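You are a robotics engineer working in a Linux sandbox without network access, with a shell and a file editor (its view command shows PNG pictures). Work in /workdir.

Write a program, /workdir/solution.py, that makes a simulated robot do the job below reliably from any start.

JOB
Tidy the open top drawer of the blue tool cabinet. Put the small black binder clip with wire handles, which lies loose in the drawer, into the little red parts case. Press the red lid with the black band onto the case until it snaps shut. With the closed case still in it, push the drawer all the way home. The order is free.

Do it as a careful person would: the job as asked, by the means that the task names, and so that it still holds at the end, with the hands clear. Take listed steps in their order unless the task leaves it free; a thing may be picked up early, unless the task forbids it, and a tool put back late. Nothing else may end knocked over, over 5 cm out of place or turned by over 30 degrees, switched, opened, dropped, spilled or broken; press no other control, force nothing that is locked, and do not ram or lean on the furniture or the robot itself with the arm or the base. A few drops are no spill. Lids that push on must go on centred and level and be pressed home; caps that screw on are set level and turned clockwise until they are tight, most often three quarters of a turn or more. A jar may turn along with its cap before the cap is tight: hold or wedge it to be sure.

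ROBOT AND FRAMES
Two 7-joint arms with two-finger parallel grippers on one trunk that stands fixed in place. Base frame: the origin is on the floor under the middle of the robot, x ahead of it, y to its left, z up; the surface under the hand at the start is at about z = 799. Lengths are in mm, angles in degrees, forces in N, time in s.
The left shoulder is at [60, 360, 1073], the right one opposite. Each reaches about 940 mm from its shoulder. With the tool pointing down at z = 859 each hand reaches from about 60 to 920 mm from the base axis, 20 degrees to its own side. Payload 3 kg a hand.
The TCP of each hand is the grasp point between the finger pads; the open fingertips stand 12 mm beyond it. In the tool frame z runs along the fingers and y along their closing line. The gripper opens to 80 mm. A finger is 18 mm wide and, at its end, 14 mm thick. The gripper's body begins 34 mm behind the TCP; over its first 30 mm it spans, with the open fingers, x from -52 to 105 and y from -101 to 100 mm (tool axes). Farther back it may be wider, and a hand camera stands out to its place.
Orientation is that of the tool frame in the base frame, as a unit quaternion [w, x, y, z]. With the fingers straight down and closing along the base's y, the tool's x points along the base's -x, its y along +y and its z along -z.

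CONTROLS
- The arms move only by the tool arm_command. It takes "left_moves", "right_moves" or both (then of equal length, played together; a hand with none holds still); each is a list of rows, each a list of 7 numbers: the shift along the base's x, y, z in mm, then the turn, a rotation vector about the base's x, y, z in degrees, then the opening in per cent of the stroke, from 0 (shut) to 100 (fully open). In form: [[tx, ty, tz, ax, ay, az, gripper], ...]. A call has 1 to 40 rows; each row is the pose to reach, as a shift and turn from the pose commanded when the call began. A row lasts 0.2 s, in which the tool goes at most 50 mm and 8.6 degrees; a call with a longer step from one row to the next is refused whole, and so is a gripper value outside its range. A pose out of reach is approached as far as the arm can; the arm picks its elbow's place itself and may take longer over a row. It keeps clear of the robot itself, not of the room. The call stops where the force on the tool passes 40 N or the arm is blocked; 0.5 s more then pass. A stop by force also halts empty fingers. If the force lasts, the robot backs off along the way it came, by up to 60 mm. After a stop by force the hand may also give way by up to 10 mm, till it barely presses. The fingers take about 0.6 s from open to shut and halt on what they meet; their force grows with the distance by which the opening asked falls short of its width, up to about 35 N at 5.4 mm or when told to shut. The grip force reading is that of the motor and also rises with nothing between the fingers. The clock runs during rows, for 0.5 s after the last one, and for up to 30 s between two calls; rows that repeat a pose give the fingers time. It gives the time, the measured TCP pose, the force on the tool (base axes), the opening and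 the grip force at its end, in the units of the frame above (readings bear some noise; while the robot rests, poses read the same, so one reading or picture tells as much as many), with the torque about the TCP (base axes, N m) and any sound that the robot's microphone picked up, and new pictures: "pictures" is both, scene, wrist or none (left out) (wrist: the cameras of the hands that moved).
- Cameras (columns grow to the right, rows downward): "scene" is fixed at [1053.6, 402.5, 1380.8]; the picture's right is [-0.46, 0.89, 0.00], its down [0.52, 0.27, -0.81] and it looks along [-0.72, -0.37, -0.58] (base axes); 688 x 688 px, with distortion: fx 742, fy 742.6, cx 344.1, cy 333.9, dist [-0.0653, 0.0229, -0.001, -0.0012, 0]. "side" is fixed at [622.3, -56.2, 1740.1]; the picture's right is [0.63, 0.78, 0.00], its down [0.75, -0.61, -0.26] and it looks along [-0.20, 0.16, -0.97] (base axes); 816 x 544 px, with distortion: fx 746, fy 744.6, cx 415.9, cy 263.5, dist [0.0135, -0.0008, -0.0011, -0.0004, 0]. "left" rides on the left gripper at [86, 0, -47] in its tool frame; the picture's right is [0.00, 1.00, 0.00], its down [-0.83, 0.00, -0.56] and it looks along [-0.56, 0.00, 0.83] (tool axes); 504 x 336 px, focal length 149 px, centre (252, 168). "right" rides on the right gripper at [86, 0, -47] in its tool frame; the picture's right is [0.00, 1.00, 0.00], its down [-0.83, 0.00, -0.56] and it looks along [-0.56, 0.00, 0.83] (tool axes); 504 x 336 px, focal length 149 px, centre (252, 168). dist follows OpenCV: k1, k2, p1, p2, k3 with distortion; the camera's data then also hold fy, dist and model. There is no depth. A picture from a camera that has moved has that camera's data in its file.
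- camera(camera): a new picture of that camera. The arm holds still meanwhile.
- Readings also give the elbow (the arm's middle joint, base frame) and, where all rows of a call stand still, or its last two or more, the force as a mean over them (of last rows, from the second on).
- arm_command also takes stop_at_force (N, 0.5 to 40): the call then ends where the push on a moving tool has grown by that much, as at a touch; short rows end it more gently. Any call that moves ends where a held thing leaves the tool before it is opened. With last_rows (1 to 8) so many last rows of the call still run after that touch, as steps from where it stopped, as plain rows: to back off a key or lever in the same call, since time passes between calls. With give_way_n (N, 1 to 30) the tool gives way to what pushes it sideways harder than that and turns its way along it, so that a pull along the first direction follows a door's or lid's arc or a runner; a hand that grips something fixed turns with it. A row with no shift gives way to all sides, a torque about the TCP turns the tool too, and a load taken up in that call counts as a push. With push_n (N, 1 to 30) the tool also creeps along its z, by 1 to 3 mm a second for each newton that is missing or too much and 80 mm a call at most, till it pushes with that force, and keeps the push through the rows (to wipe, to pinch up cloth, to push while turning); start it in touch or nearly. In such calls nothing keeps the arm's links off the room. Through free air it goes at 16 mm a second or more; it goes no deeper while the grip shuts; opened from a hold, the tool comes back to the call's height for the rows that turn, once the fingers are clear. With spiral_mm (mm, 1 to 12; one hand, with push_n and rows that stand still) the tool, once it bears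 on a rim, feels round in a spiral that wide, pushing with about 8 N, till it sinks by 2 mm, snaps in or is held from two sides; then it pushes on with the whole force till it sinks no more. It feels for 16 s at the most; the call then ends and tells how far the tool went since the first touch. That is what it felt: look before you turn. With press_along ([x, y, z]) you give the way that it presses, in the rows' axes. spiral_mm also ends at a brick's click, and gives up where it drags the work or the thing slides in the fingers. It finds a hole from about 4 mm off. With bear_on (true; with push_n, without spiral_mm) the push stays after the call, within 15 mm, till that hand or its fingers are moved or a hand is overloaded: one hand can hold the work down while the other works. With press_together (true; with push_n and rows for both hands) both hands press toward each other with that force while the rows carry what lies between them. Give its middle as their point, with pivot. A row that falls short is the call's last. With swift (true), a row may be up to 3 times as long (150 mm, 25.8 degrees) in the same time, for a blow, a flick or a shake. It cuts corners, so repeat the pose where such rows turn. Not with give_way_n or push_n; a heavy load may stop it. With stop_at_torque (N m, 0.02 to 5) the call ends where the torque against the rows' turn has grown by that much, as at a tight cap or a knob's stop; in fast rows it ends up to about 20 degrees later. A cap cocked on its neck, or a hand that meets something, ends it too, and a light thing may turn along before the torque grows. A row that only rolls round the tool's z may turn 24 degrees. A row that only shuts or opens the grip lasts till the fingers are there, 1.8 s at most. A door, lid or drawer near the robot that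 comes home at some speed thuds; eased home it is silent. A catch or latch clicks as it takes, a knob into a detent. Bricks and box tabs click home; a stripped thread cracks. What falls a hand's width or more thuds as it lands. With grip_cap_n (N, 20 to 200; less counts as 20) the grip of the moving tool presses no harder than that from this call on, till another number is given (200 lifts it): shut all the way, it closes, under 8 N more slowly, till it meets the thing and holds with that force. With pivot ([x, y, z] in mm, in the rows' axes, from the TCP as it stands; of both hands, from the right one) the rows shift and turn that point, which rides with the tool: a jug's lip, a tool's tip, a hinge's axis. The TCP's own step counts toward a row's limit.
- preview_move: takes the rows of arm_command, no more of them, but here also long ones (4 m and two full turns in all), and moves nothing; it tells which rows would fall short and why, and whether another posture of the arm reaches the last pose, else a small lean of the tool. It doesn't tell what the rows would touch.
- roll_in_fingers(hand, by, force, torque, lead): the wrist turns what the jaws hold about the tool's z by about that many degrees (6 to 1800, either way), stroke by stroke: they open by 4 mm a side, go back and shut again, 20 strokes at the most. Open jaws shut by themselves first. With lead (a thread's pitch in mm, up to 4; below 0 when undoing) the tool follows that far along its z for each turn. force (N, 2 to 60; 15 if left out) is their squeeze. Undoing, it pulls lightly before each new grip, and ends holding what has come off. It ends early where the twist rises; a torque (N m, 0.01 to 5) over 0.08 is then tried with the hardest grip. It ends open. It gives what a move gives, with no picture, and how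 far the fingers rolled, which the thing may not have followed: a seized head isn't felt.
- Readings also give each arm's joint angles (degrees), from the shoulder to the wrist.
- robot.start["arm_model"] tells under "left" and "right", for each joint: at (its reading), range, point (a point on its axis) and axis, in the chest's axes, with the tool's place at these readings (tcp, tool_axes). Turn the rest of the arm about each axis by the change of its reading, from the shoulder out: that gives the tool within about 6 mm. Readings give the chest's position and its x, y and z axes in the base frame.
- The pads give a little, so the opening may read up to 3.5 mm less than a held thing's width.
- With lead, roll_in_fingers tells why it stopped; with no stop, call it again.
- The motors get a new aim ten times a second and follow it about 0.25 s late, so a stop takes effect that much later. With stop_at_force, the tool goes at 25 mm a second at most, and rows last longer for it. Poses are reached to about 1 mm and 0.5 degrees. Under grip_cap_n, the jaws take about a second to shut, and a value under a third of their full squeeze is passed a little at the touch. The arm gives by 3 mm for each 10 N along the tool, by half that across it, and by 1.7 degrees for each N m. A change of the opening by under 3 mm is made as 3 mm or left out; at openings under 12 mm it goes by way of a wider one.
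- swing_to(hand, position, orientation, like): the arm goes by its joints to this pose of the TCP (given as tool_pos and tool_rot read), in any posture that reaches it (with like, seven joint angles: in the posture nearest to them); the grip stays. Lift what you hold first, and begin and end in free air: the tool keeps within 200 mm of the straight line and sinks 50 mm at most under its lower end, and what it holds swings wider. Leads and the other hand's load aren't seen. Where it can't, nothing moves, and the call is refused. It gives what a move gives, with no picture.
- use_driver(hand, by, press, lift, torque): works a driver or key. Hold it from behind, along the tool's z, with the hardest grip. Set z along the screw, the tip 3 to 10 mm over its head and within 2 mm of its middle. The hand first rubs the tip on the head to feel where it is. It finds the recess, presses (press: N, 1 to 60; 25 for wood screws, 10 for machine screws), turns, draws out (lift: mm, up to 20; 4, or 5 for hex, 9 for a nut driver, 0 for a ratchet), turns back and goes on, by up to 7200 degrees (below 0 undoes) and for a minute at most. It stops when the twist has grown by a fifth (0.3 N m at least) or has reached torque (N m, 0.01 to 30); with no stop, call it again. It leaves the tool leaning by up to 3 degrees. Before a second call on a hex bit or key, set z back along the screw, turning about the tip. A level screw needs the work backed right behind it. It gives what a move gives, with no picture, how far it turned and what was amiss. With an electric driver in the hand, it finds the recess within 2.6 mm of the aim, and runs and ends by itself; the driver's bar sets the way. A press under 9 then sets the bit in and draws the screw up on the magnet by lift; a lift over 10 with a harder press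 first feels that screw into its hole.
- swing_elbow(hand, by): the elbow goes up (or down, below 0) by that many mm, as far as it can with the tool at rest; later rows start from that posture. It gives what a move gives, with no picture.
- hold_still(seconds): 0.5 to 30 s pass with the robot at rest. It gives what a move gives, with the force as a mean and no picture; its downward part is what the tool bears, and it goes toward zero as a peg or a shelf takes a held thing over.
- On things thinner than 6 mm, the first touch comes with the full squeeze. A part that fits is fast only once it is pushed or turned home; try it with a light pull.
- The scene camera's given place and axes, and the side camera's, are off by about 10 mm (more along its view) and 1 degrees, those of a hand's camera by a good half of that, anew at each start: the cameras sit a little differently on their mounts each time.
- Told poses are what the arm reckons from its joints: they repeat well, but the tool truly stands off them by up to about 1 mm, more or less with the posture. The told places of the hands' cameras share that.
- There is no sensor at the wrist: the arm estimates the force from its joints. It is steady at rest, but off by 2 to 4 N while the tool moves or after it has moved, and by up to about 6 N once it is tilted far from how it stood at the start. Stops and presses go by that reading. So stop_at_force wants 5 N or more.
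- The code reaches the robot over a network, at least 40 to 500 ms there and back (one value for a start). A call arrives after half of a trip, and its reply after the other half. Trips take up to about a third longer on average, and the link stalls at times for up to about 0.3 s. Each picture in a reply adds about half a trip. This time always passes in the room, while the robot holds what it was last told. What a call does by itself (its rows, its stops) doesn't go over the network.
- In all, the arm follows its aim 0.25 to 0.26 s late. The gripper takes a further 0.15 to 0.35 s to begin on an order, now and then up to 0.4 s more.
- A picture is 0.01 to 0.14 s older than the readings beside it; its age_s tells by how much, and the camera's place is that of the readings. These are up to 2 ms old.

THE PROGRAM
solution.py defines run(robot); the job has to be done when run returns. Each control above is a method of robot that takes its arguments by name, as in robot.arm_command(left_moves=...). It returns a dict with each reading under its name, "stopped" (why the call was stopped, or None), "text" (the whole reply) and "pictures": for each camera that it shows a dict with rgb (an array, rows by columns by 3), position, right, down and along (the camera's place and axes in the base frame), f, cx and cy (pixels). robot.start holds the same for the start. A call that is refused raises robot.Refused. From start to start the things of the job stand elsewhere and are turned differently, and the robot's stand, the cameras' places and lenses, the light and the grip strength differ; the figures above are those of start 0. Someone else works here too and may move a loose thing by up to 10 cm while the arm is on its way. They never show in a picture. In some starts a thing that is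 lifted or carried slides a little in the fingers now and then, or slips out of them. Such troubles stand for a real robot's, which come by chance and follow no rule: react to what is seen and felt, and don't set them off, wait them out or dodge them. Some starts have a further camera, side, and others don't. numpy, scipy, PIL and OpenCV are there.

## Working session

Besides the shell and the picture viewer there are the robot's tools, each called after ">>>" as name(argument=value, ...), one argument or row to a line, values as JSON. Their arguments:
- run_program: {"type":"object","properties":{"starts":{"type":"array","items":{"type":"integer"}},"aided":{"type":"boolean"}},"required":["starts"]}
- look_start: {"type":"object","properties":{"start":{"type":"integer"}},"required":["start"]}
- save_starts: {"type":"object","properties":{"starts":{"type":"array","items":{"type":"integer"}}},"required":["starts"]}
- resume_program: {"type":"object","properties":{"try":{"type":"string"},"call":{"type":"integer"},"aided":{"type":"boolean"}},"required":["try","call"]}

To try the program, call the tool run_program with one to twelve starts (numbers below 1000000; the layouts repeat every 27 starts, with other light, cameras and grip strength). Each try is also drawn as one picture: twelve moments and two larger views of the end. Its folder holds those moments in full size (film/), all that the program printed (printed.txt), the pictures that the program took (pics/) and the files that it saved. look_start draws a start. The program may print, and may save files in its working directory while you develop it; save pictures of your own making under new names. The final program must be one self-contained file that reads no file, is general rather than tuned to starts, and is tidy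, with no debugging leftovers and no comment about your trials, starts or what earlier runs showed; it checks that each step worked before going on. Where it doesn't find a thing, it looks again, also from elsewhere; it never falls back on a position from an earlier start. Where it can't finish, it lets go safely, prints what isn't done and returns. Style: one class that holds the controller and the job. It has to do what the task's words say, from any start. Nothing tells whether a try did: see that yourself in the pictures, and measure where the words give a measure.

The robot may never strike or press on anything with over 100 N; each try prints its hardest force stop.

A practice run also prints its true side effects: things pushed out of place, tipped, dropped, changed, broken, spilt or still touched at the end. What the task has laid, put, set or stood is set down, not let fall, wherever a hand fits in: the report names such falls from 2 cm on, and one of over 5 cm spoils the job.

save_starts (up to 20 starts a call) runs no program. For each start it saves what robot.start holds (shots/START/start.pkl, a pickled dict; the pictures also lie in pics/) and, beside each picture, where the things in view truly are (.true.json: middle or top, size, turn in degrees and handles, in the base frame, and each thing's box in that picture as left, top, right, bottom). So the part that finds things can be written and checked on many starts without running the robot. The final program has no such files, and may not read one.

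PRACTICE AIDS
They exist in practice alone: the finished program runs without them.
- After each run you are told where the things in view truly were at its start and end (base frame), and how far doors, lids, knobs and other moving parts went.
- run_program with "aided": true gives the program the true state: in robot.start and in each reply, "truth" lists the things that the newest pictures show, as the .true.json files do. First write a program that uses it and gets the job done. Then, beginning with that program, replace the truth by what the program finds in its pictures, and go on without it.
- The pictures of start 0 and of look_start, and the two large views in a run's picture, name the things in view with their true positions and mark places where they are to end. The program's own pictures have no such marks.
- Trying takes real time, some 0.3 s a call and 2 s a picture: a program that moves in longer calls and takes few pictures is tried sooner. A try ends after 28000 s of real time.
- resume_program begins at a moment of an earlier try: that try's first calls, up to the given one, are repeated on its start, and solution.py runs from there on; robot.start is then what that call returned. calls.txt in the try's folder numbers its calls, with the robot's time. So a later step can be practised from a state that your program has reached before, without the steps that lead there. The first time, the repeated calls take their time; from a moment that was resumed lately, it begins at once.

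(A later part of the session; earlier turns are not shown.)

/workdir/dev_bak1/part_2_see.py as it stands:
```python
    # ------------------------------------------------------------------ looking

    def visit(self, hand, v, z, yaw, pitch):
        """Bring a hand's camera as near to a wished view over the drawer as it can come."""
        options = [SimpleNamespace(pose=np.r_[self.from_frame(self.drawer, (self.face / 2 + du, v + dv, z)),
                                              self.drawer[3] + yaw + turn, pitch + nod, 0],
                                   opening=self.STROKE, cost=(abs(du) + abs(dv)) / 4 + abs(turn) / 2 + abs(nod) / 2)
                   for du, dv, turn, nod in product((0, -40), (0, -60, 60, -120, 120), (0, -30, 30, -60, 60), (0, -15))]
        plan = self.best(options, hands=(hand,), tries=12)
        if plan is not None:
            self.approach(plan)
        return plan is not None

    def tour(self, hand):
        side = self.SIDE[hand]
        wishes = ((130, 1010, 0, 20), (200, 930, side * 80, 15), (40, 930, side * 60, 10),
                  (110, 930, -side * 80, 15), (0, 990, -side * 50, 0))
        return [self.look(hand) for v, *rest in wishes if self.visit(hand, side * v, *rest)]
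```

```bash
cd /workdir; cat dev/part_2_pictures.py
```

```text
    # ------------------------------------------------------------------ pictures

    def block(self, frame, low, high):
        """An upright box as a block: (origin, axes, low corner, high corner)."""
        return frame[:3], self.turned(np.eye(3), frame[3]).T, np.array(low, float), np.array(high, float)

    def robot_blocks(self):
        """Blocks that cover the arms, the hands and what they hold."""
        blocks = []
        for hand, arm in self.arms.items():
            pose = self.measured(hand)
            fingers = [self.finger_balls(self.gap(hand), side) for side in (-1, 1)]
            parts = [part for balls in fingers for part in (balls[:12], balls[8:])] + self.hand_parts()
            blocks += [(pose[:3], self.tool_axes(pose), (balls[:, :3] - balls[:, 3:]).min(0) - 3,
                        (balls[:, :3] + balls[:, 3:]).max(0) + 3) for balls in parts]
            blocks += [self.block(np.r_[ball[:3], 0], [-ball[3]] * 3, [ball[3]] * 3)
                       for ball in self.arm_balls(hand, self.joints(hand))]
        return blocks

    def view(self, camera, picture):
        """A picture without lens distortion, with its camera's told data and the robot's parts as they stood."""
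        lens = np.array([(picture["f"], 0, picture["cx"] - 0.5),
                         (0, picture.get("fy", picture["f"]), picture["cy"] - 0.5), (0, 0, 1)])
        rgb = cv2.undistort(picture["rgb"].astype(np.float32), lens, np.array(picture.get("dist", np.zeros(5))))
        axes = Rotation.from_matrix(np.transpose([picture[key] for key in ("right", "down", "along")]))
        return SimpleNamespace(camera=camera, rgb=rgb, lens=lens, position=np.array(picture["position"], float),
                               axes=axes, robot=self.robot_blocks())

    def eye(self, view):
        """The camera's position and axes, corrected for how it sits on its mount."""
        shift, turn = self.mounts[view.camera].reshape(2, 3)
        return view.position + view.axes.apply(shift), (view.axes * Rotation.from_rotvec(turn, degrees=True)).as_matrix()

    def project(self, view, points):
        position, axes = self.eye(view)
        rays = (points - position) @ axes @ view.lens.T
        return rays[..., :2] / np.maximum(rays[..., 2:], 1e-3)

    def pixel_size(self, view, points):
        position, axes = self.eye(view)
        return np.maximum((points - position) @ axes[:, 2], 1) / view.lens[0, 0]

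    def top_view(self, view, cells, fine=1):
        """The picture laid onto a level grid, with fine by fine pixels for each cell."""
        position, axes = self.eye(view)
        plane = np.c_[(cells[0, 1] - cells[0, 0]) / fine, (cells[1, 0] - cells[0, 0]) / fine, cells[0, 0] - position]
        return cv2.warpPerspective(view.rgb, view.lens @ axes.T @ plane, (fine * cells.shape[1], fine * len(cells)),
                                   flags=cv2.INTER_LINEAR | cv2.WARP_INVERSE_MAP, borderMode=cv2.BORDER_REPLICATE)

    def visible(self, view, points, blocks):
        """Which points lie in the picture and are hidden neither by the robot nor by these blocks."""
        pixels = self.project(view, points)
        seen = ((pixels > 3) & (pixels < np.array(view.rgb.shape[1::-1]) - 4)).all(-1)
        position = self.eye(view)[0]
        origins, axes, lows, highs = (np.array(column)[:, None] for column in zip(*view.robot, *blocks))
        start, rays = (position - origins) @ axes[:, 0], (points[seen] - position) @ axes[:, 0] + 1e-6
        first, second = (lows - start) / rays, (highs - start) / rays
        enter, leave = np.minimum(first, second).max(-1), np.maximum(first, second).min(-1)
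        seen[seen] = ~((0 < enter) & (enter < leave) & (enter < 0.99)).any(0)
        return seen

    @staticmethod
    def tint(cue, rgb):
        """How well colours answer to a cue, from -1 to 1."""
        red, green, blue = np.moveaxis(rgb, -1, 0)
        if cue == "red":
            return np.clip(((red - 1.5 * green + 0.5 * blue) / (0.4 * red + 60) - 0.3) / 0.1, -1, 1)
        if cue == "grey":
            return np.clip((0.2 - (red - green) / (red + 20)) / 0.08, -1, 1)
        if cue == "blue":
            return np.clip(((blue - red) / (blue + 20) - 0.2) / 0.1, -1, 1)
        return np.clip((green - 100) / 30, -1, 1)

    def grid(self, frame, half, pitch):
        """Level points round a frame's origin, along its axes."""
        u, v = (pitch * np.arange(-int(size / pitch), int(size / pitch) + 1) for size in half)
        return self.from_frame(frame, np.stack(np.broadcast_arrays(u[:, None], v, 0), -1))

    def coverage(self, view, cells, blocks):
        """A view's weight at each cell of a grid: nothing where it is hidden, and the more the nearer it is."""
        rows, columns = (np.linspace(0, size - 1, min(size, 12 + size // 8)).round().astype(int) for size in cells.shape[:2])
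        points = cells[np.ix_(rows, columns)]
        nearness = (200 / np.maximum(np.linalg.norm(points - view.position, axis=-1), 150)) ** 1.5
        return cv2.resize(np.float32(nearness * self.visible(view, points, blocks)), cells.shape[1::-1])

    def grain(self, view, cells):
        """How fine lines cross a grid's cells, as complex numbers of twice their angle."""
        pitch = np.linalg.norm(cells[0, 1] - cells[0, 0])
        grey = 16 * np.sqrt(cv2.cvtColor(self.top_view(view, cells, 2), cv2.COLOR_RGB2GRAY) + 10)
        grey = cv2.GaussianBlur(grey, (0, 0), 0.8)
        grey -= cv2.GaussianBlur(grey, (0, 0), 4 / pitch)
        du, dv = (cv2.Scharr(grey, -1, *order) / (16 * pitch) for order in ((0, 1), (1, 0)))
        uu, uv, vv = (cv2.GaussianBlur(part, (0, 0), 1.2)[::2, ::2] for part in (du * du, du * dv, dv * dv))
        noise = 2.2 / np.clip(self.pixel_size(view, cells), 0.8, 2.5).astype(np.float32)
        return (vv - uu - 2j * uv) / (uu + vv + noise ** 2)

    def red_cover(self, view, cells):
        """Which cells of a grid the case or the lid covers in the view."""
        def square(size):
            return np.ones((int(size / np.linalg.norm(cells[0, 1] - cells[0, 0])) | 1,) * 2)

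        red = cv2.morphologyEx(np.uint8(self.tint("red", self.top_view(view, cells)) > 0.9), cv2.MORPH_OPEN, square(5))
        return cv2.erode(cv2.dilate(red, square(48)), square(36))

    def layer(self, views, cue, cells, blocks, loose):
        """What the views, taken together, say for a cue at each cell of a level grid."""
        total, weights = np.zeros((2, *cells.shape[:2]), np.float32)
        for view in views:
            weight = self.coverage(view, cells, blocks)
            if not weight.any():
                continue
            if cue in ("line", "upright"):
                evidence = self.grain(view, cells)
                weight *= 1 - self.red_cover(view, cells) * loose
            else:
                evidence = self.tint(cue, self.top_view(view, cells))
            if cue == "upright":
                steps = np.c_[cells[1, 0] - cells[0, 0], cells[0, 1] - cells[0, 0]]
                rays = cells - self.eye(view)[0]
                u, v = np.moveaxis(rays @ steps / np.linalg.norm(steps[:, 0]), -1, 0)
                evidence = np.float32((evidence * (u - 1j * v) ** 2).real / (u * u + v * v + (rays[..., 2] / 5) ** 2))
            total, weights = total + weight * evidence, weights + weight
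        layer = total / (weights + 0.1)
        if cue == "line" and len(cells) > 50:
            long = int(80 / np.linalg.norm(cells[0, 1] - cells[0, 0])) | 1
            layer -= (np.minimum(ndimage.median_filter(layer.real, (1, long)), 0)
                      + np.maximum(ndimage.median_filter(layer.real, (long, 1)), 0))
        return layer

    def scan(self, views, template, frame, half, pitch, yaws, blocks=(), loose=True):
        """Slide and turn a template over a level window. Gives the best score and its place.

        The template's entries are (cue, weight, points). The yaws count from the window's.
        """
        cues, weights, points = zip(*[(cue, weight / len(points), point)
                                      for cue, weight, points in template for point in points])
        points = np.array(points, float)
        reach = int(np.linalg.norm(points[:, :2], axis=1).max() / pitch) + 2
        cells = self.grid(frame, np.add(half, reach * pitch), pitch)
        rows, columns = np.array(cells.shape[:2]) - 2 * reach
        layers = {(cue, z): self.layer(views, cue, cells + (0, 0, z), blocks, loose) for cue, z in set(zip(cues, points[:, 2]))}
        best = (-np.inf, None)
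        for yaw in yaws:
            corners = (self.turned(points, yaw)[:, :2] / pitch).round().astype(int) + reach
            spin = {"line": np.exp(-2j * np.radians(yaw))}
            scores = sum(np.real(np.complex64(weight * spin.get(cue, 1)) * layers[cue, z][i:i + rows, j:j + columns])
                         for cue, weight, z, (i, j) in zip(cues, weights, points[:, 2], corners))
            i, j = np.unravel_index(scores.argmax(), scores.shape)
            if scores[i, j] > best[0]:
                best = (scores[i, j], np.r_[cells[i + reach, j + reach], frame[3] + yaw])
        return best

    def clip_template(self, stance, pitch):
        """The lines that the clip shows; those that face upward count most."""
        template = []
        for points, (x, y, z), outward in self.clip_lines(stance):
            weight = len(points) * np.clip(0.6 + 0.6 * outward[2], 0, 1)
            points[:, 2] = np.round(points[:, 2] / (2 * pitch)) * 2 * pitch
            upright = abs(z) > np.hypot(x, y)
            template += [("upright", weight, points) if upright else ("line", weight * np.exp(-2j * np.arctan2(y, x)), points)]
        total = sum(abs(weight) for _, weight, _ in template)
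        return [(cue, weight / total, points) for cue, weight, points in template if weight]

    def spot_drawer(self, views):
        """Find the drawer roughly by its blue front, bright handle and dark floor, and the cabinet by its rail."""
        def row(u, v, z, count):
            return [(u, across, z) for across in np.linspace(-v, v, count)]

        front = [("blue", 0.3, row(-11, 306, 930, 25)), ("blue", -0.1, row(-11, 328, 930, 2) + row(-11, 345, 930, 2)),
                 ("blue", -0.1, row(-32, 280, 930, 15)), ("light", 0.25, row(-28, 282, 930, 15) + row(-45, 282, 930, 15)),
                 ("light", -0.25, row(30, 280, 900, 8) + row(120, 280, 900, 8) + row(210, 280, 900, 8))]
        rail = [("blue", 0.5, row(0, 325, 940, 14) + row(0, 325, 964, 14)),
                ("blue", -0.5, row(0, 280, 922, 14) + row(0, 230, 982, 14))]
        _, place = self.scan(views, front, np.array([450.0, 0, 0, 0]), (400, 450), 8, range(-90, 91, 3))
        score, self.drawer = self.scan(views, front, place, (24, 40), 3, np.arange(-3, 3.1, 0.5))
        opened = np.r_[self.from_frame(self.drawer, (0.7 * self.DEPTH, 0, 0)), self.drawer[3]]
        _, place = self.scan(views, rail, opened, (0.3 * self.DEPTH, 0), 3, [0])
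        self.face = self.into_frame(self.drawer, place[:3])[0]
        ends = [(cue, sign, row(u, half - sign * inset, z, 2)) for sign, inset in product((1, -1), (6, 16))
                for cue, u, half, z in (("blue", -11, 315, 930), ("light", -35, 291, 927), ("blue", self.face, 339, 952))]
        _, self.drawer = self.scan(views, ends, self.drawer, (3, 110), 3, [0])
        return score

    def furniture_blocks(self):
        return [self.block(*box) for name, box in self.furniture().items() if name != "floor"]

    def floor_window(self):
        """Frame and half size of the drawer's floor."""
        return (np.r_[self.from_frame(self.drawer, (self.DEPTH / 2, 0, self.FLOOR)), self.drawer[3]],
                (self.DEPTH / 2, self.HALF_WIDTH))

    def specks(self, view):
        """Where the view shows small round light marks on the drawer's floor."""
        cells = self.grid(*self.floor_window(), 1.0)
        pale = cv2.GaussianBlur(self.top_view(view, cells)[..., 1:].mean(-1), (0, 0), 0.8)
        ground = cv2.morphologyEx(pale, cv2.MORPH_OPEN, np.ones((21, 21)))
        light = pale - ground
        labels, _ = ndimage.label(light > np.maximum(0.4 * ndimage.maximum_filter(light, 13), 12))
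        found = []
        for label, part in enumerate(ndimage.find_objects(labels), 1):
            inside = labels[part] == label
            points, weights = cells[part][inside], light[part][inside]
            if 9 <= len(points) <= 260 and weights.max() > 28:
                narrow, wide = np.linalg.eigvalsh(np.cov(points[:, :2].T))
                if wide < 2.2 * narrow and len(points) > 11.5 * np.sqrt(narrow * wide):
                    found.append(np.average(points, 0, weights - 0.9 * weights.min()))
        found = np.reshape(found, (-1, 3))
        rims = found[:, None] + self.turned((6, 0, 0), np.arange(0, 360, 90))
        return found[self.visible(view, rims, self.furniture_blocks()).all(1)]

    @staticmethod
    def agreeing_shift(points, marks, allowed, tolerance):
        """The allowed shift that brings most of the points onto marks, and how many those are."""
        shifts = marks[None] - points[:, None]
        choices = np.vstack([np.zeros(3), shifts[allowed(shifts)]])
        if not shifts.size:
            return choices[0], 0
        misses = np.linalg.norm(shifts - choices[:, None, None], axis=-1).min(-1)
        best = (np.maximum(1 - (misses / tolerance) ** 2, 0).sum(1) - np.linalg.norm(choices, axis=1) / 100).argmax()
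        return choices[best], int((misses[best] < tolerance).sum())

    def calibrate(self, views):
        """Work out how the cameras sit on their mounts from the marks that several views share. Gives those."""
        views = sorted(views, key=lambda view: view.camera not in self.HANDS)
        for tolerance in (7.0, 3.0):
            pooled, sightings = np.zeros((0, 3)), []
            for view in views:
                points = self.specks(view)
                limit = 50 if view.camera not in self.HANDS else 22
                shift, _ = self.agreeing_shift(points, pooled, lambda shifts: np.linalg.norm(shifts, axis=-1) < limit,
                                               tolerance)
                pooled = np.vstack([pooled, points + shift])
                sightings += [(view, pixel) for pixel in self.project(view, points)]
            if len(pooled) < 2:
                return pooled
            labels = fclusterdata(pooled, tolerance, "distance", method="average")
            shared = [label for label in set(labels) if (labels == label).sum() > 1]
            marks = np.reshape([pooled[labels == label].mean(0) for label in shared], (-1, 3))
            seen = []
            for view in views:
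                own = [(shared.index(label), pixel) for label, (source, pixel) in zip(labels, sightings)
                       if source is view and label in shared]
                seen += [(view, *map(np.array, zip(*own)))] if own else []
            spread = np.ravel([self.MOUNT_SPREAD[camera in self.HANDS] for camera in self.CAMERAS])

            def misfit(values):
                self.mounts = dict(zip(self.CAMERAS, values[:24].reshape(4, 6)))
                marks[:, :2] = values[24:].reshape(-1, 2)
                errors = [(self.project(view, marks[which]) - pixels).ravel() / 0.35 for view, which, pixels in seen]
                return np.concatenate([np.arcsinh(error) for error in errors] + [values[:24] / spread])

            start = np.r_[np.ravel(list(self.mounts.values())), marks[:, :2].ravel()]
            misfit(least_squares(misfit, start, x_scale="jac", max_nfev=40).x)
        return marks

    def silhouette(self, view, block, radius):
        """Points on the outline of a block with rounded edges, with their ways along and out of it."""
        origin, axes, low, high = block
        eye = (self.eye(view)[0] - origin) @ axes
        ends, facing = np.array([low, high]), np.array([eye < low, eye > high])
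        rows = []
        for along, first, second in product(range(3), (0, 1), (0, 1)):
            a, b = (along + 1) % 3, (along + 2) % 3
            length = high[along] - low[along] - 2 * radius - 4
            if facing[first, a] != facing[second, b] and length > 0:
                way, out, middle = np.eye(3)[along], np.zeros(3), (low + high) / 2
                out[[a, b]], middle[[a, b]] = (2 * first - 1, 2 * second - 1), (ends[first, a], ends[second, b])
                normal = np.cross(way, middle - eye)
                normal *= np.sign(normal @ out) / np.linalg.norm(normal)
                rows += [(middle + radius * (normal - out) + share * length * way, way, normal)
                         for share in np.linspace(-0.5, 0.5, int(np.clip(length / 5, 2, 24)))]
        return np.reshape(rows, (-1, 3, 3)).transpose(1, 0, 2)

    def trace(self, view, part, reach, blocks):
        """Where the outline of a coloured part truly runs in the view, within reach of where it should.

        Gives points in the part's frame, the pixels found for them, the outward ways in the picture
        and the number of points in sight for which no edge was found.
        """
        block, radius, mix = part
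        points, ways, normals = self.silhouette(view, block, radius)
        origin, axes = block[:2]
        places = points @ axes.T + origin
        seen = self.visible(view, places + 0.5 * normals @ axes.T, blocks)
        if not seen.any():
            return points[seen], np.zeros((0, 2)), np.zeros((0, 2)), 0
        points, places, ways, normals = points[seen], places[seen], ways[seen] @ axes.T, normals[seen] @ axes.T
        pixels = self.project(view, places)
        outward = (self.project(view, places + ways) - pixels)[:, ::-1] * (1, -1)
        outward *= (np.sign(((self.project(view, places + normals) - pixels) * outward).sum(1))
                    / np.linalg.norm(outward, axis=1))[:, None]
        limit = np.clip(reach / self.pixel_size(view, places), 2, 30)
        steps = np.arange(-int(limit.max()) - 3, int(limit.max()) + 3.1, 0.25)
        samples = np.float32(pixels[:, None] + steps[:, None] * outward[:, None])
        profile = cv2.remap(view.rgb, samples, None, cv2.INTER_LINEAR, borderMode=cv2.BORDER_REPLICATE) @ mix
        fall = -4 * ndimage.gaussian_filter1d(profile, 3.5, order=1)
        peak = np.where(abs(steps) <= limit[:, None], fall, -np.inf).argmax(1)
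        before, top, after = (fall[np.arange(len(peak)), peak + step] for step in (-1, 0, 1))
        good = (top > 4) & (top > before) & (top >= after)
        offset = steps[peak][good] + 0.125 * (before - after)[good] / (before - 2 * top + after)[good]
        return points[good], pixels[good] + offset[:, None] * outward[good], outward[good], (~good).sum()

    def fit(self, views, parts_at, start, spread, reaches, blocks=()):
        """The values near start for which the parts' outlines lie best on the edges in the views.

        Also tells, for each point of the outlines that is in sight, whether an edge runs through it.
        """
        def misfit(trial):
            frames = [part[0][:2] for part in parts_at(trial)]
            errors = [((self.project(view, points @ frames[index][1].T + frames[index][0]) - pixels) * outward).sum(1)
                      for view, index, points, pixels, outward, _ in traces]
            return np.concatenate([*errors, (trial - start) / spread])

        values = np.array(start, float)
        for reach in reaches:
            traces = [(view, index, *self.trace(view, part, reach, blocks))
                      for view in views for index, part in enumerate(parts_at(values))]
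            values = least_squares(misfit, values, loss="cauchy", f_scale=max(reach / 5, 0.6), x_scale=spread,
                                   max_nfev=12, xtol=1e-5, ftol=1e-4).x
        return values, np.r_[abs(misfit(values)[:-len(values)]) < 1.2, np.zeros(sum(trace[-1] for trace in traces))]

    def fit_drawer(self, views, reaches):
        """Fit the drawer's place to its blue front, its handle and the cabinet's top rail."""
        def parts_at(values):
            drawer = np.r_[values[:2], 0, values[2]]
            cabinet = np.r_[self.from_frame(drawer, (values[3], 0, 0)), values[2]]
            return [(self.block(drawer, *self.DRAWER["panel"]), 0, self.BLUE),
                    (self.block(drawer, *self.DRAWER["handle"]), 0, self.LIGHT),
                    (self.block(cabinet, *self.CABINET["rail"]), 0, self.BLUE)]

        for reach in reaches:
            values, _ = self.fit(views, parts_at, np.r_[self.drawer[[0, 1, 3]], self.face], (30, 30, 3, 30), [reach],
                                 self.furniture_blocks())
            self.drawer, self.face = np.r_[values[:2], 0, values[2]], values[3]

    def red_template(self, name):
        """Where the open case, or the lid with its black band, is red and where it is not."""
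        def patch(xs, ys, z):
            return list(product(xs, ys, [z]))

        if name == "case":
            rim = patch(range(-42, 43, 14), (-22, 22), 39) + patch((-42, 42), (-8, 8), 39)
            return [("red", 0.7, rim), ("red", 0.3, patch((-42, 42), (-22, 0, 22), 3))]
        return [("red", 0.5, patch((-42, -21, 21, 42), (-22, 0, 22), 12)), ("red", -0.3, patch((-10, 10), (-20, 0, 20), 12)),
                ("red", -0.2, patch((-56, 56), (-15, 15), 12) + patch((-30, 30), (-36, 36), 12))]

    def red_parts(self, name, origin, axes):
        """The coloured parts of the case or the lid, as (block, rounding, mix of colours)."""
        return [((origin, axes, np.array([-x, -y, foot]), np.array([x, y, top])), rounding, np.multiply(sign, self.RED))
                for x, y, foot, top, rounding, sign in self.SHAPES[name]]
```

```bash
cd /workdir; cat dev/part_2_see.py
```

```text
    # ------------------------------------------------------------------ looking

    def look(self, camera):
        """A new view. The marks on the drawer's floor show whether the drawer has slid."""
        view = self.view(camera, self.robot.camera(camera=camera)["pictures"][camera])
        axis, across = self.turned(np.eye(3)[:2], self.drawer[3])
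        shift, count = self.agreeing_shift(self.marks, self.specks(view),
                                           lambda shifts: (abs(shifts @ across) < 2) & (abs(shifts @ axis) < 80), 2.0)
        if count >= 4 and abs(shift @ axis) > 4:
            self.note_slide(shift @ axis)
        return view

    def note_slide(self, inward):
        """Move the drawer, and all that is known in it, along its runners."""
        shift = np.r_[self.turned((inward, 0, 0), self.drawer[3]), 0]
        self.drawer, self.marks, self.face = self.drawer + shift, self.marks + shift[:3], self.face - inward
        self.things = {name: place + shift for name, place in self.things.items()}

    def look_around(self):
        """New views from the fixed cameras and from the hands that are at work."""
        return [self.look(camera) for camera in self.robot.start["pictures"]
                if camera not in self.HANDS or not self.arms[camera].parked]

    def tour(self):
        """Views of all parts of the drawer, from one hand and then from the other."""
        for hand, side in self.SIDE.items():
            self.park(self.OTHER[hand])
            for v, z, yaw, pitch in self.VIEWPOINTS:
                options = [SimpleNamespace(
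                    pose=np.r_[self.from_frame(self.drawer, (self.face / 2 + du, side * v + dv, z)),
                               self.drawer[3] + side * yaw + turn, pitch + nod, 0],
                    opening=self.STROKE, cost=(abs(du) + abs(dv)) / 4 + abs(turn) / 2 + abs(nod) / 2)
                    for du, dv, turn, nod in product((0, -40), (0, -60, 60, -120, 120), (0, -30, 30, -60, 60), (0, -15))]
                plan = self.best(options, hands=(hand,), tries=12)
                if plan is not None:
                    self.approach(plan)
                    yield self.look(hand)

    def close_views(self, point, count, slant):
        """Near views of a point from different sides, at about this angle from the vertical."""
        views, furniture = [], [box for name, box in self.furniture().items() if name != "floor"]
        for _ in range(count):
            options = []
            for yaw, pitch, spot in product(range(0, 360, 20), (0, 20, -15), product((0, 40, 72), [0], (85, 120))):
                pose = np.r_[point, self.drawer[3] + yaw, pitch, 0]
                pose[:3] -= self.tool_axes(pose) @ spot
                ray = self.tool_axes(pose) @ np.subtract(self.HAND_CAMERA, spot)
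                sight = np.c_[point + np.outer(np.linspace(0.25, 1, 12), ray), np.zeros(12)]
                if pose[2] > self.FLOOR + 75 and self.room_around(sight[None], furniture)[0] > 10:
                    alike = sum(max(slant + 22 - self.angle(ray, view.position - point), 0) for view in views)
                    cost = abs(self.angle(ray, (0, 0, 1)) - slant) + 2 * alike + np.linalg.norm(ray) / 5 + abs(pitch) / 4
                    options.append(SimpleNamespace(pose=pose, opening=self.STROKE, cost=cost + self.chance.uniform(0, 6)))
            plan = self.best(options)
            if plan is not None:
                self.approach(plan)
                views.append(self.look(plan.hand))
        return views

    def screens(self, name):
        """Blocks that may hide a thing: the furniture, the other red thing and whatever is held."""
        blocks = [self.block(place, *self.outline(other)) for other, place in self.things.items()
                  if other not in (name, "clip")]
        for hand, arm in self.arms.items():
            if arm.load is not None:
                pose = self.measured(hand)
                blocks.append((pose[:3], self.tool_axes(pose), arm.load[:, :3].min(0) - 2, arm.load[:, :3].max(0) + 2))
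        return self.furniture_blocks() + blocks

    def fit_red(self, name, views, place):
        """Fit the case or the lid near a place. Gives the place and which points of the outline agree."""
        shape, level = ("lid", self.RIM) if name == "case" and self.done["lid"] else (name, 0)

        def parts_at(values):
            return self.red_parts(shape, *self.block(np.r_[values[:2], place[2] + level, values[2]], 0, 0)[:2])

        blocks = self.screens(name) if place[2] == self.FLOOR else self.furniture_blocks()
        values, agreeing = self.fit(views, parts_at, place[[0, 1, 3]], (5, 5, 2), (5, 4, 2), blocks)
        return np.r_[values[:2], place[2], values[2]], agreeing

    def locate_red(self, name, views, expected=None):
        """The likeliest place of the case or the lid, and the share of its outline that the views bear out."""
        shape, levels = ("lid", [self.RIM]) if self.done["lid"] else (name, [0, self.RIM] if name == "lid" else [0])
        frame, half = self.floor_window()
        starts = [] if expected is None else [(expected, 0.1)]
        for level in levels:
            blocks = self.furniture_blocks() if level else self.screens(name)
            score, place = self.scan(views, self.red_template(shape), frame + (0, 0, level, 0), half, 4, range(0, 180, 8), blocks)
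            if score > 0.55:
                place = self.scan(views, self.red_template(shape), place, (6, 6), 1.5, range(-6, 7, 2), blocks)[1]
                starts.append((place - (0, 0, level * self.done["lid"], 0), 0))
        best = (0, None)
        for start, favour in starts:
            place, agreeing = self.fit_red(name, views, start)
            best = max(best, (agreeing.sum() / (len(agreeing) + 4) + favour, place), key=lambda entry: entry[0])
        return best

    def locate_clip(self, views, frame, half, stance, yaws=range(0, 360, 10), loose=True):
        """The score and the place of the clip's best match in a window, for one stance."""
        blocks = self.screens("clip") if loose else self.furniture_blocks() + self.case_walls()
        _, place = self.scan(views, self.clip_template(stance, 2), frame, half, 2, yaws, blocks, loose)
        return self.scan(views, self.clip_template(stance, 1), place, (4, 4), 1, range(-8, 9, 2), blocks, loose)

    def case_walls(self):
        low, high = self.outline("case")
        return [self.block(self.things["case"], np.where(np.arange(3) == axis, side, low),
                           np.where(np.arange(3) == axis, side, high))
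                for axis in (0, 1) for side in (low[axis], high[axis])]

    def examine_clip(self, views, frame, half, loose=True):
        """The score, place and stance of the clip's best match in a window. Untouched, it lies flat."""
        stances = self.STANCES if self.touched else ["lying"]
        return max(((*self.locate_clip(views, frame, half, stance, loose=loose), stance) for stance in stances),
                   key=lambda match: match[0])

    def sight(self, name, views):
        """Pick out a thing in the views and make sure of it from close by. Tells whether it is known now."""
        if name == "clip":
            score, place = self.locate_clip(views, *self.floor_window(), "lying")
            if score < 0.14:
                return False
            views[:] = self.close_views(place[:3] + (0, 0, 8), 3, 33)
            score, place, self.stance = self.examine_clip(views, np.r_[place[:3], self.drawer[3]], (40, 40))
            self.size["clip"] = np.ptp(np.vstack([points for points, *_ in self.clip_lines(self.stance, 1)]), axis=0)
        else:
            score, place = self.locate_red(name, views)
            if place is None:
                return False
            views[:] = self.close_views(place[:3] + (0, 0, self.size[name][2]), 1, 8) or views
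            score, place = self.locate_red(name, views, place)
        if score > self.SURE[name]:
            self.things[name] = place
        elif name == "lid" and score > 0.25 and self.held and not self.snapped:
            self.slide_off(place)
            raise RuntimeError("the lid does not lie flat")
        return name in self.things

    def find(self, name, views=None):
        """Search for a thing, from more and more places."""
        views = list(views or self.look_around())
        further = self.tour()
        while not self.sight(name, views):
            views.append(next(further, None))
            if views[-1] is None:
                if name == "clip" and self.lifted:  # it may have fallen onto the lid
                    self.sweep("lid", 70, -60) or self.sweep("lid", -70, 60)
                    del self.things["lid"]
                self.open_wider()
                raise RuntimeError(f"the {name} is nowhere to be seen")

    def doubt(self, name):
        """Forget where a thing is, unless it has been doubted at this very place and found there again."""
        if name not in self.doubted or abs(self.doubted[name] - self.things[name])[:2].max() > 4:
            self.doubted[name] = self.things.pop(name)
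            raise RuntimeError(f"the {name} is no longer where it was")

    def check_red_things(self, views, names=("case", "lid")):
        for name in set(names) & set(self.things):
            agreeing = self.fit_red(name, views, self.things[name])[1]
            if len(agreeing) > 30 and agreeing.mean() < 0.35:
                self.doubt(name)

    def confirm(self, name, view):
        """Where a thing stands in a new view; a setback if it, or a thing near it, has gone."""
        expected = self.things[name]
        if name == "clip":
            score, place = self.scan([view], self.clip_template(self.stance, 1), expected, (3, 3), 1, (-4, 0, 4),
                                     self.screens(name))[0], expected
            rival = self.locate_clip([view], np.r_[expected[:3], self.drawer[3]], (110, 110), self.stance)[0]
            seen = score > max(0.14, 0.65 * rival)
        else:
            score, place = self.locate_red(name, [view], expected)
            hidden = any(arm.load is not None for arm in self.arms.values())
            seen = score > self.SURE[name] / (1 + hidden)
            place = expected if hidden and score < 0.75 and abs(place - expected).max() < 8 else place
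        if seen:
            self.things[name] = place
        else:
            self.doubt(name)
        self.check_red_things([view], {"case", "lid"} - {name})
        return self.things[name]

    def look_into_case(self):
        """Tells whether the clip is in the case. It counts as stowed if it lies flat there."""
        inside = self.things["case"] + (0, 0, 3, 0)
        views = self.close_views(inside[:3] + (0, 0, 20), 2, 12)
        if views:
            inside = self.confirm("case", views[-1]) + (0, 0, 3, 0)
        body = [("grey", 1, list(product((-9, 0, 9), (-5, 5), [12])))]
        blocks = self.furniture_blocks() + self.case_walls()
        if self.scan(views, body, inside, (33, 8), 2, (0, 90), blocks)[0] < 0.2:
            return False
        self.done["clip"] = self.examine_clip(views, inside, (30, 10), loose=False)[2] == "lying"
        self.stance = "lying" if self.done["clip"] else "jammed"
        return True

    def seat_pose(self, view, hand, grip, place):
        """The pose that sets the lid, as it now sits in the fingers, squarely on the case."""
        pose = self.measured(hand)
        tool = self.tool_axes(pose)
        offset = (place[:3] - grip.pose[:3]) @ self.tool_axes(grip.pose)

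        def parts_at(values):
            axes = Rotation.from_euler("ZY", (pose[3] + values[4], pose[4] - grip.pose[4] + values[3]), degrees=True)
            return self.red_parts("lid", pose[:3] + tool @ (offset + values[:3]), axes.as_matrix())

        fits = [self.fit([view], parts_at, np.zeros(5), (4, 1, 3, 3, 0.5), reaches, self.furniture_blocks())
                for reaches in ((4, 2), (14, 8, 4, 2))]
        values, agreeing = max(fits, key=lambda fit: fit[1].sum())
        if agreeing.sum() < 0.5 * len(agreeing) or abs(values[3]) > 15:
            raise RuntimeError("the lid sits askew in the fingers")
        case = self.things["case"]
        seat = np.r_[case[:3] + (0, 0, self.RIM), pose[3] + self.wrap(case[3] - pose[3] - values[4], 180),
                     grip.pose[4] - values[3], 0]
        seat[:3] -= self.tool_axes(seat) @ (offset + values[:3])
        return seat

    def find_drawer(self, views):
        """Find the drawer in the views, or else in new ones from hands drawn back and turned."""
        for turn in (45, -90, None):
            self.spot_drawer(views)
            self.calibrate(views)
            if self.spot_drawer(views) > 0.25:
                self.fit_drawer(views, (15, 8, 4))
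                return
            if turn is not None:
                for hand, arm in self.arms.items():
                    self.slide(hand, arm.pose + (-40, 0, 0, turn, 0, 0), stop_at_force=8)
                views += self.look_around()
        raise RuntimeError("the drawer is nowhere to be seen")

    def survey(self):
        """Measure the drawer, the cameras and the things, and note where the case stands at first."""
        views = [self.view(camera, picture) for camera, picture in self.robot.start["pictures"].items()]
        self.find_drawer(views)
        first = len(views)
        views += self.tour()
        self.marks = self.calibrate(views)
        self.fit_drawer(views, (8, 4))
        for count in range(first, len(views) + 1):
            score, place = self.locate_red("case", views[:count])
            if score > 0.45:
                self.case_home = np.r_[self.into_frame(self.drawer, place[:3]), place[3] - self.drawer[3]]
                break
        for name in ("lid", "case", "clip"):
            self.find(name, views)
```

```bash
cd /workdir; sed -n 1,340p dev/part_3_job.py
```

```text
    # ------------------------------------------------------------------ ways to take hold

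    def tip_pose(self, point, yaw, pitch):
        """Pose whose pads flank the point, with the lowest corner of the fingertips at its height."""
        sin, cos = np.sin(np.radians(pitch)), np.cos(np.radians(pitch))
        back = self.turned((6 * sin, 0, self.TIP * cos + self.FINGER_HALF_WIDTH * abs(sin)), yaw)
        return np.r_[point + back, yaw, pitch, 0]

    @staticmethod
    def lean_cost(pitch):
        return 0.5 * pitch if pitch > 0 else -0.8 * pitch

    def grips(self, name, place):
        """Options for gripping a thing, with the width that the jaws should then read."""
        if name == "clip":
            spots = [((0, self.CLIP_BODY_Y, 3), 90 + skew, 32, 58, abs(skew)) for skew in (0, -15, 15)]
            pitches = (0, 10, 20, 30, -10, -20)
        elif name == "lid":
            spots = [((0, 0, 3), 0, 52, opening, cost) for opening, cost in ((76, 0), (66, 10))]
            pitches = (0, 10, 20, -10)
        else:
            spots = [((x, 0, 22), 0, 50, 70, abs(x) / 3) for x in (0, -25, 25)]
            if not self.done["lid"]:
                spots += [((x, 0, 27), 90, 3, 22, 15) for x in (-43.5, 43.5)]
                spots += [((x, y, 27), 0, 3, 20, 25) for x in (0, -22, 22) for y in (-23.5, 23.5)]
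            pitches = (0, 15, 30, 42, -15, -25)
        return [SimpleNamespace(pose=self.tip_pose(self.from_frame(place, spot), place[3] + yaw + flip, pitch),
                                opening=opening, width=width, cost=cost + self.lean_cost(pitch))
                for (spot, yaw, width, opening, cost), flip, pitch in product(spots, (0, 180), pitches)]

    def load_balls(self, name, place, pose):
        """Balls in the tool frame that outline a thing at its place, held with this pose."""
        low, high = self.outline(name)
        points = np.array(list(product(*map(np.linspace, low, high, (5, 4, 2)))))
        return np.c_[(self.from_frame(place, points) - pose[:3]) @ self.tool_axes(pose), np.zeros(len(points))]

    def carried(self, pose, place, to):
        """The pose that takes a thing, held with the given pose, from its place to another."""
        return np.r_[self.from_frame(to, self.into_frame(place, pose[:3])), pose[3] + to[3] - place[3], pose[4:]]

    def deliveries(self, name, grip, place, case):
        """Options for bringing the clip or the lid, held as in grip, to the mouth of the case."""
        if name == "lid":
            poses = [self.carried(grip.pose, place, case + (0, 0, self.RIM, flip)) for flip in (0, 180)]
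        else:
            ahead = np.sign(self.into_frame(grip.pose[:4], place[:3])[0])
            spot = (ahead * (self.CLIP_BODY_Y - 3), 0, self.RIM + 2.5)
            poses = [self.tip_pose(self.from_frame(case + (0, 0, 0, flip), spot), case[3] + flip, grip.pose[4])
                     for flip in (0, 180)]
        return [SimpleNamespace(pose=pose, opening=grip.width + 12, cost=0) for pose in poses]

    def plan_delivery(self, name, grip, place):
        with self.supposing(name, None):
            return self.best(self.deliveries(name, grip, place, self.things["case"]), touch=("case",),
                             hands=(grip.hand,), load=self.load_balls(name, place, grip.pose), rise=28)

    def plan_grips(self, name, hands=HANDS):
        support = "floor" if self.things[name][2] == self.FLOOR else "case"
        return self.plans(self.grips(name, self.things[name]), touch=(name, support), hands=hands, rise=65)

    def plan_transfer(self, name):
        """A grip on the clip or the lid from which it can also be brought to the case."""
        place = self.things[name]
        for grip in islice(self.plan_grips(name), 10):
            if self.plan_delivery(name, grip, place):
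                return grip
        return None

    # ------------------------------------------------------------------ handling

    def close_in(self, name, plan):
        """Come down over a thing in two stages, looking at it. Gives the pose for where it lies now."""
        planned = self.things[name]
        self.approach(plan)
        pose = plan.pose
        for share in (1.0, 0.45):
            self.travel(plan.hand, [pose + share * (plan.hover - plan.pose)])
            place = self.confirm(name, self.look(plan.hand))
            place[3] = planned[3] + self.wrap(place[3] - planned[3], 360 if name == "clip" else 180)
            pose = self.carried(plan.pose, planned, place)
            if abs(place - planned).max() > 12 or self.hand_room(pose, plan.opening, plan.touch)[0] < self.MARGIN - 2:
                self.travel(plan.hand, [plan.hover])
                raise RuntimeError(f"the {name} does not lie where it was expected")
        self.set_grip(plan.hand, plan.opening)
        self.touched |= name == "clip"
        return pose

    def pick_up(self, name, grip, lift):
        """Grip a thing and lift it. Gives the place that it was taken from."""
        hand = grip.hand
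        way = grip.hover - grip.pose
        grip.pose = self.close_in(name, grip)
        place = self.things.pop(name)
        if self.slide(hand, grip.pose, stop_at_force=8):
            self.set_grip(hand, 0)
        if not -4 < self.gap(hand) - grip.width < 3 or self.gap(hand) < 0.7:
            self.set_grip(hand, grip.opening)
            self.move(hand, grip.pose + way, 15)
            raise RuntimeError(f"the {name} was not gripped properly")
        self.held = (name, grip, place)
        self.lifted |= name == "clip"
        self.arms[hand].load = self.load_balls(name, place, grip.pose)
        self.move(hand, grip.pose + way * lift / way[2], 12)
        self.check_load(name, grip)
        return place

    def check_load(self, name, grip):
        if abs(self.gap(grip.hand) - grip.width) > 4 or self.gap(grip.hand) < 0.7:
            raise RuntimeError(f"the {name} has slipped out of the fingers")

    def let_go(self, hand, opening, way):
        self.set_grip(hand, opening)
        if self.gap(hand) < opening - 8:
            self.set_grip(hand, max(self.gap(hand) - 4, 0))
        self.arms[hand].load = None
        self.move(hand, self.arms[hand].pose + way, 15)

    def put_down(self, name, grip, place):
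        """Set a held thing down where it was taken from, or on the nearest free floor."""
        shifts = self.turned(list(product(range(-120, 121, 30), range(-120, 121, 30), [0])), self.drawer[3])
        places = np.array([np.r_[place[:2] + shift[:2], self.FLOOR, place[3]] for shift in shifts])
        free = self.room_for(name, places) > 4
        plan = self.plan_set_down(name, grip, place, places[free], np.linalg.norm(shifts[free], axis=1))
        if plan is None:
            raise RuntimeError(f"there is no way to put the {name} down")
        self.set_down(plan)

    def plan_set_down(self, name, grip, start, places, costs):
        options = [SimpleNamespace(pose=self.carried(grip.pose, start, place), opening=grip.opening, cost=cost)
                   for place, cost in zip(places, costs)]
        with self.supposing(name, None):
            return self.best(options, touch=("floor",), hands=(grip.hand,),
                             load=self.load_balls(name, start, grip.pose), rise=22)

    def set_down(self, plan):
        self.approach(plan)
        self.slide(plan.hand, plan.pose, stop_at_force=6)
        self.let_go(plan.hand, plan.opening, (plan.hover - plan.pose) * 2.5)

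    def plan_peek(self, plan):
        """A stop beside a plan's hover pose, from where the load does not hide what lies under it."""
        shifts = [np.r_[self.turned(shift, plan.pose[3]), 0, 0, 0]
                  for shift in ((65, 0, 6), (45, 40, 6), (45, -40, 6), (0, 60, 6), (0, -60, 6), (35, 0, 12))]
        options = [SimpleNamespace(pose=plan.hover + shift, opening=plan.opening, cost=8 * rank,
                                   onward=[-shift, plan.pose - plan.hover - shift]) for rank, shift in enumerate(shifts)]
        return self.best(options, touch=plan.touch, hands=(plan.hand,), load=self.arms[plan.hand].load)

    def bring_to_case(self, name, grip, place):
        """Carry the held thing to near the case's mouth, following the case if it is moved. Gives plan and view."""
        for _ in range(3):
            planned = self.things["case"]
            plan = self.plan_delivery(name, grip, place)
            if plan is None:
                break
            self.approach(self.plan_peek(plan) or plan)
            self.check_load(name, grip)
            view = self.look(grip.hand)
            case = self.confirm("case", view)
            case[3] = planned[3] + self.wrap(case[3] - planned[3], 180)
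            if abs(case - planned).max() < 5:
                plan.pose, plan.hover = (self.carried(pose, planned, case) for pose in (plan.pose, plan.hover))
                return plan, view
        raise RuntimeError(f"the case cannot be reached with the {name} in hand")

    def room_for(self, name, places):
        """For each of a thing's possible places, its distance from the walls and the other things."""
        low, high = self.outline(name)
        points = np.array(list(product(np.linspace(low[0], high[0], 5), np.linspace(low[1], high[1], 4), [6])))
        points = self.from_frame(np.asarray(places)[:, None], points)
        boxes = [box for key, box in self.obstacles().items() if key not in (name, "floor")]
        return self.room_around(np.dstack([points, np.zeros(points.shape[:2])]), boxes)

    def free_shifts(self, name):
        """Shifts that would take a thing to open floor near the case, the best first."""
        place = self.things[name]
        case_v = self.into_frame(self.drawer, self.things["case"][:3])[1]
        goal = self.from_frame(self.drawer, (self.face / 2, np.clip(case_v, -150, 150), 0))
        now = min(self.room_for(name, [place])[0], 4)

        def demerit(shift):
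            rooms = self.room_for(name, [place + np.r_[share * shift, 0] for share in np.linspace(0.1, 1, 10)])
            u, v, _ = self.into_frame(self.drawer, place[:3] + shift)
            cramped = max(abs(u - self.face / 2) - 35, 0) + max(abs(v) - 180, 0) + max(35 - rooms[-1], 0)
            return (cramped + 0.25 * np.linalg.norm((place[:3] + shift - goal)[:2])
                    + 0.2 * np.linalg.norm(shift) + 20 * max(now - rooms.min(), 0))

        return sorted((self.turned((length, 0, 0), self.drawer[3] + bearing)
                       for length in (40, 70, 100, 130) for bearing in range(0, 360, 20)), key=demerit)[:16:2]

    def pinches(self, place):
        """Options for pinching the clip. Along its length the jaws halt early, or its wedge would shoot out."""
        points = np.vstack([points for points, *_ in self.clip_lines(self.stance, 2)])
        anchors = np.array([(0, 0, 34), (0, 0, 2)] if self.stance == "standing" else [(0, 19, 1.5), (0, -15, 1.5)])
        options = []
        for anchor, yaw in product(anchors, range(0, 360, 10)):
            local = self.turned(points - anchor, -yaw)
            span = local[abs(local[:, 0]) < 15, 1]
            point = anchor + self.turned((0, (span.min() + span.max()) / 2, 0), yaw)
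            skew, across = abs(self.wrap(yaw, 90)), abs(self.wrap(yaw, 180)) > 45
            options += [SimpleNamespace(pose=self.tip_pose(self.from_frame(place, point), place[3] + yaw, pitch),
                                        opening=min(np.ceil(np.ptp(span) / 10) * 10 + 20, self.STROKE),
                                        pinch=0 if across else np.ptp(span) - 6,
                                        cost=(skew if across else 35 + 2 * skew) + 0.6 * self.lean_cost(pitch))
                        for pitch in self.LEANS]
        return options

    def fingertips(self, point, cost):
        """Options for bringing the shut fingertips, or one open finger's tip, down to a point."""
        options = []
        for yaw, pitch, side in product(range(0, 360, 15), self.LEANS, (0, -1, 1)):
            pose = np.r_[point, self.drawer[3] + yaw, pitch, 0]
            tip = (-self.FINGER_HALF_WIDTH * np.sign(pitch), side * (self.STROKE + self.FINGER_THICKNESS) / 2, self.TIP)
            pose[:3] -= self.tool_axes(pose) @ tip
            options.append(SimpleNamespace(pose=pose, opening=self.STROKE * abs(side), pinch=None,
                                           cost=cost + 0.6 * self.lean_cost(pitch) + 12 * abs(side)))
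        return options

    def presses(self, name, place):
        """Options for setting a fingertip on top of a thing that lies flat."""
        if name == "clip":
            spots = [((0, 14, 6), 0), ((0, 1, 8), 8), ((0, -12, 11), 18)]
            spots += [((side * x, y, z), cost) for side in (-1, 1)
                      for x, y, z, cost in ((6, -14, 12, 30), (7, -1, 8, 30), (11, -4, 8, 70), (8, -21, 16, 70))]
        else:
            top = self.size[name][2]
            spots = [((x, y, top), abs(x) + abs(y)) for x, y in ((0, 0), (0, -10), (0, 10), (-24, 0), (24, 0))]
        return [option for spot, cost in spots for option in self.fingertips(self.from_frame(place, spot), 30 + cost)]

    def wipe(self, hand, shift):
        """Bear lightly on what lies under the fingertip and draw it along, until the tip slips off to the floor."""
        arm, bearing = self.arms[hand], dict(push_n=6, press_along=[0, 0, -1])
        floor = self.tip_pose(np.array([0, 0, self.FLOOR]), 0, arm.pose[4])[2]
        self.slide(hand, arm.pose, rest=6, **bearing)
        for goal in self.between([arm.pose, arm.pose + shift], step=25):
            if self.measured(hand)[2] < floor + 2.5 or not self.slide(hand, goal, 5, **bearing):
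                break
        self.slide(hand, self.raised(arm.pose, 10))
        arm.pose = self.measured(hand)

    def plan_drag(self, name, options, shifts):
        """A plan for the first of the shifts that one of the options allows."""
        for shift in shifts:
            for option in options:
                option.onward = [np.r_[shift, 0, 0, 0]]
            plan = self.best(options, touch=(name, "floor"), rise=65, tries=12)
            if plan is not None:
                return plan
        return None

    def drag(self, name, options, shifts):
        """Move a thing over the floor, pinched or under a fingertip. Tells whether there was a way to try."""
        plan = self.plan_drag(name, options, shifts)
        if plan is None:
            return False
        hand, arm, shift = plan.hand, self.arms[plan.hand], plan.onward[0]
        pose = self.close_in(name, plan)
        del self.things[name]
        if self.slide(hand, self.raised(pose, 12 if plan.pinch is None else 5), stop_at_force=8):
            self.slide(hand, self.raised(pose, -5), 2, stop_at_force=5)
            if plan.pinch is None:
                self.wipe(hand, shift)
            else:
                self.slide(hand, self.raised(arm.pose, 0.7))
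                self.set_grip(hand, plan.pinch, grip_cap_n=20)
                if self.gap(hand) > 2:
                    self.slide(hand, self.raised(arm.pose + shift, 3), 10, stop_at_force=15)
                self.set_grip(hand, plan.opening, grip_cap_n=200)
        self.withdraw(hand)
        return True

    def draw_out(self, name):
        """Draw the clip or the lid to open floor, in a new way each time."""
        place = self.things[name]
        options = self.pinches(place) if name == "clip" else []
        if name == "lid" or self.stance == "lying":
            options += self.presses(name, place)
        for option in options:
            option.cost += self.chance.uniform(0, min(15 * self.draws, 60))
        self.draws += 1
        if not self.drag(name, options, self.free_shifts(name)):
            if np.linalg.norm((self.things["case"] - place)[:2]) > 170:
                raise RuntimeError(f"no hand can get at the {name}")
            self.shift_case(away_from=place)

    def slide_off(self, place):
        """Draw a lid that leans on something toward open floor, so that it comes to lie flat."""
        place[2] = self.FLOOR
        with self.supposing("lid", place):
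            plan = self.plan_drag("lid", self.presses("lid", place), self.free_shifts("lid"))
        if plan is not None:
            self.approach(plan)
            self.set_grip(plan.hand, plan.opening)
            self.things.pop("case")
            self.slide(plan.hand, plan.pose, 2, stop_at_force=5)
            self.wipe(plan.hand, plan.onward[0])
            self.withdraw(plan.hand)

    def lay_down(self):
        """Tip over a clip that has come to stand on its spine or on its side."""
        place = self.things["clip"]
        aim, thin = ((0, 0, 40), 90) if self.stance == "standing" else ((0, -15, 22), 0)
        options = []
        for skew, flip, behind in product((0, -25, 25, -50, 50), (0, 180), (32, 22)):
            way = self.turned((1, 0, 0), place[3] + thin + skew + flip)
            room = self.room_for("clip", [place + np.r_[45 * way, 0]])[0]
            cost = abs(skew) + 2 * max(50 - room, 0) + 2 * (32 - behind)
            for option in self.fingertips(self.from_frame(place, aim) - behind * way, cost):
                option.onward = [np.r_[(behind + 30) * way, 0, 0, 0]]
                options.append(option)
        plan = self.best(options, touch=("clip",), rise=45)
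        if plan is None:
            self.draw_out("clip")
        else:
            self.stroke("clip", plan)

    def sweep(self, name, start, end):
        """Pass the fingertips closely over the case or the lid, from one spot on its long axis to another."""
        place = self.things[name]
        way = np.r_[self.turned((end - start, 0, 0), place[3]), 0, 0, 0]
        point = self.from_frame(place, (start, 0, self.size[name][2] + 4))
        plan = self.best([SimpleNamespace(pose=self.tip_pose(point, place[3] + yaw, pitch), opening=0, onward=[way],
                                          cost=yaw % 180 / 9 + self.lean_cost(pitch))
                          for yaw, pitch in product(range(0, 360, 45), (0, 15, -15))], touch=(name,), rise=35)
        if plan is not None:
            self.approach(plan)
            self.set_grip(plan.hand, 0)
            self.move(plan.hand, plan.pose, stop_at_force=8)
            self.slide(plan.hand, plan.pose + way, 6)
            self.withdraw(plan.hand, 35)
        return plan is not None

    def stroke(self, name, plan):
        """Lower the fingertips beside or into a thing and move it along with them."""
        pose, way = self.close_in(name, plan), plan.onward[0]
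        del self.things[name]
        if self.slide(plan.hand, pose, stop_at_force=8):
            self.slide(plan.hand, pose + way, 6)
            self.slide(plan.hand, self.arms[plan.hand].pose - 7 * way / np.linalg.norm(way))
        self.withdraw(plan.hand, 60)
```

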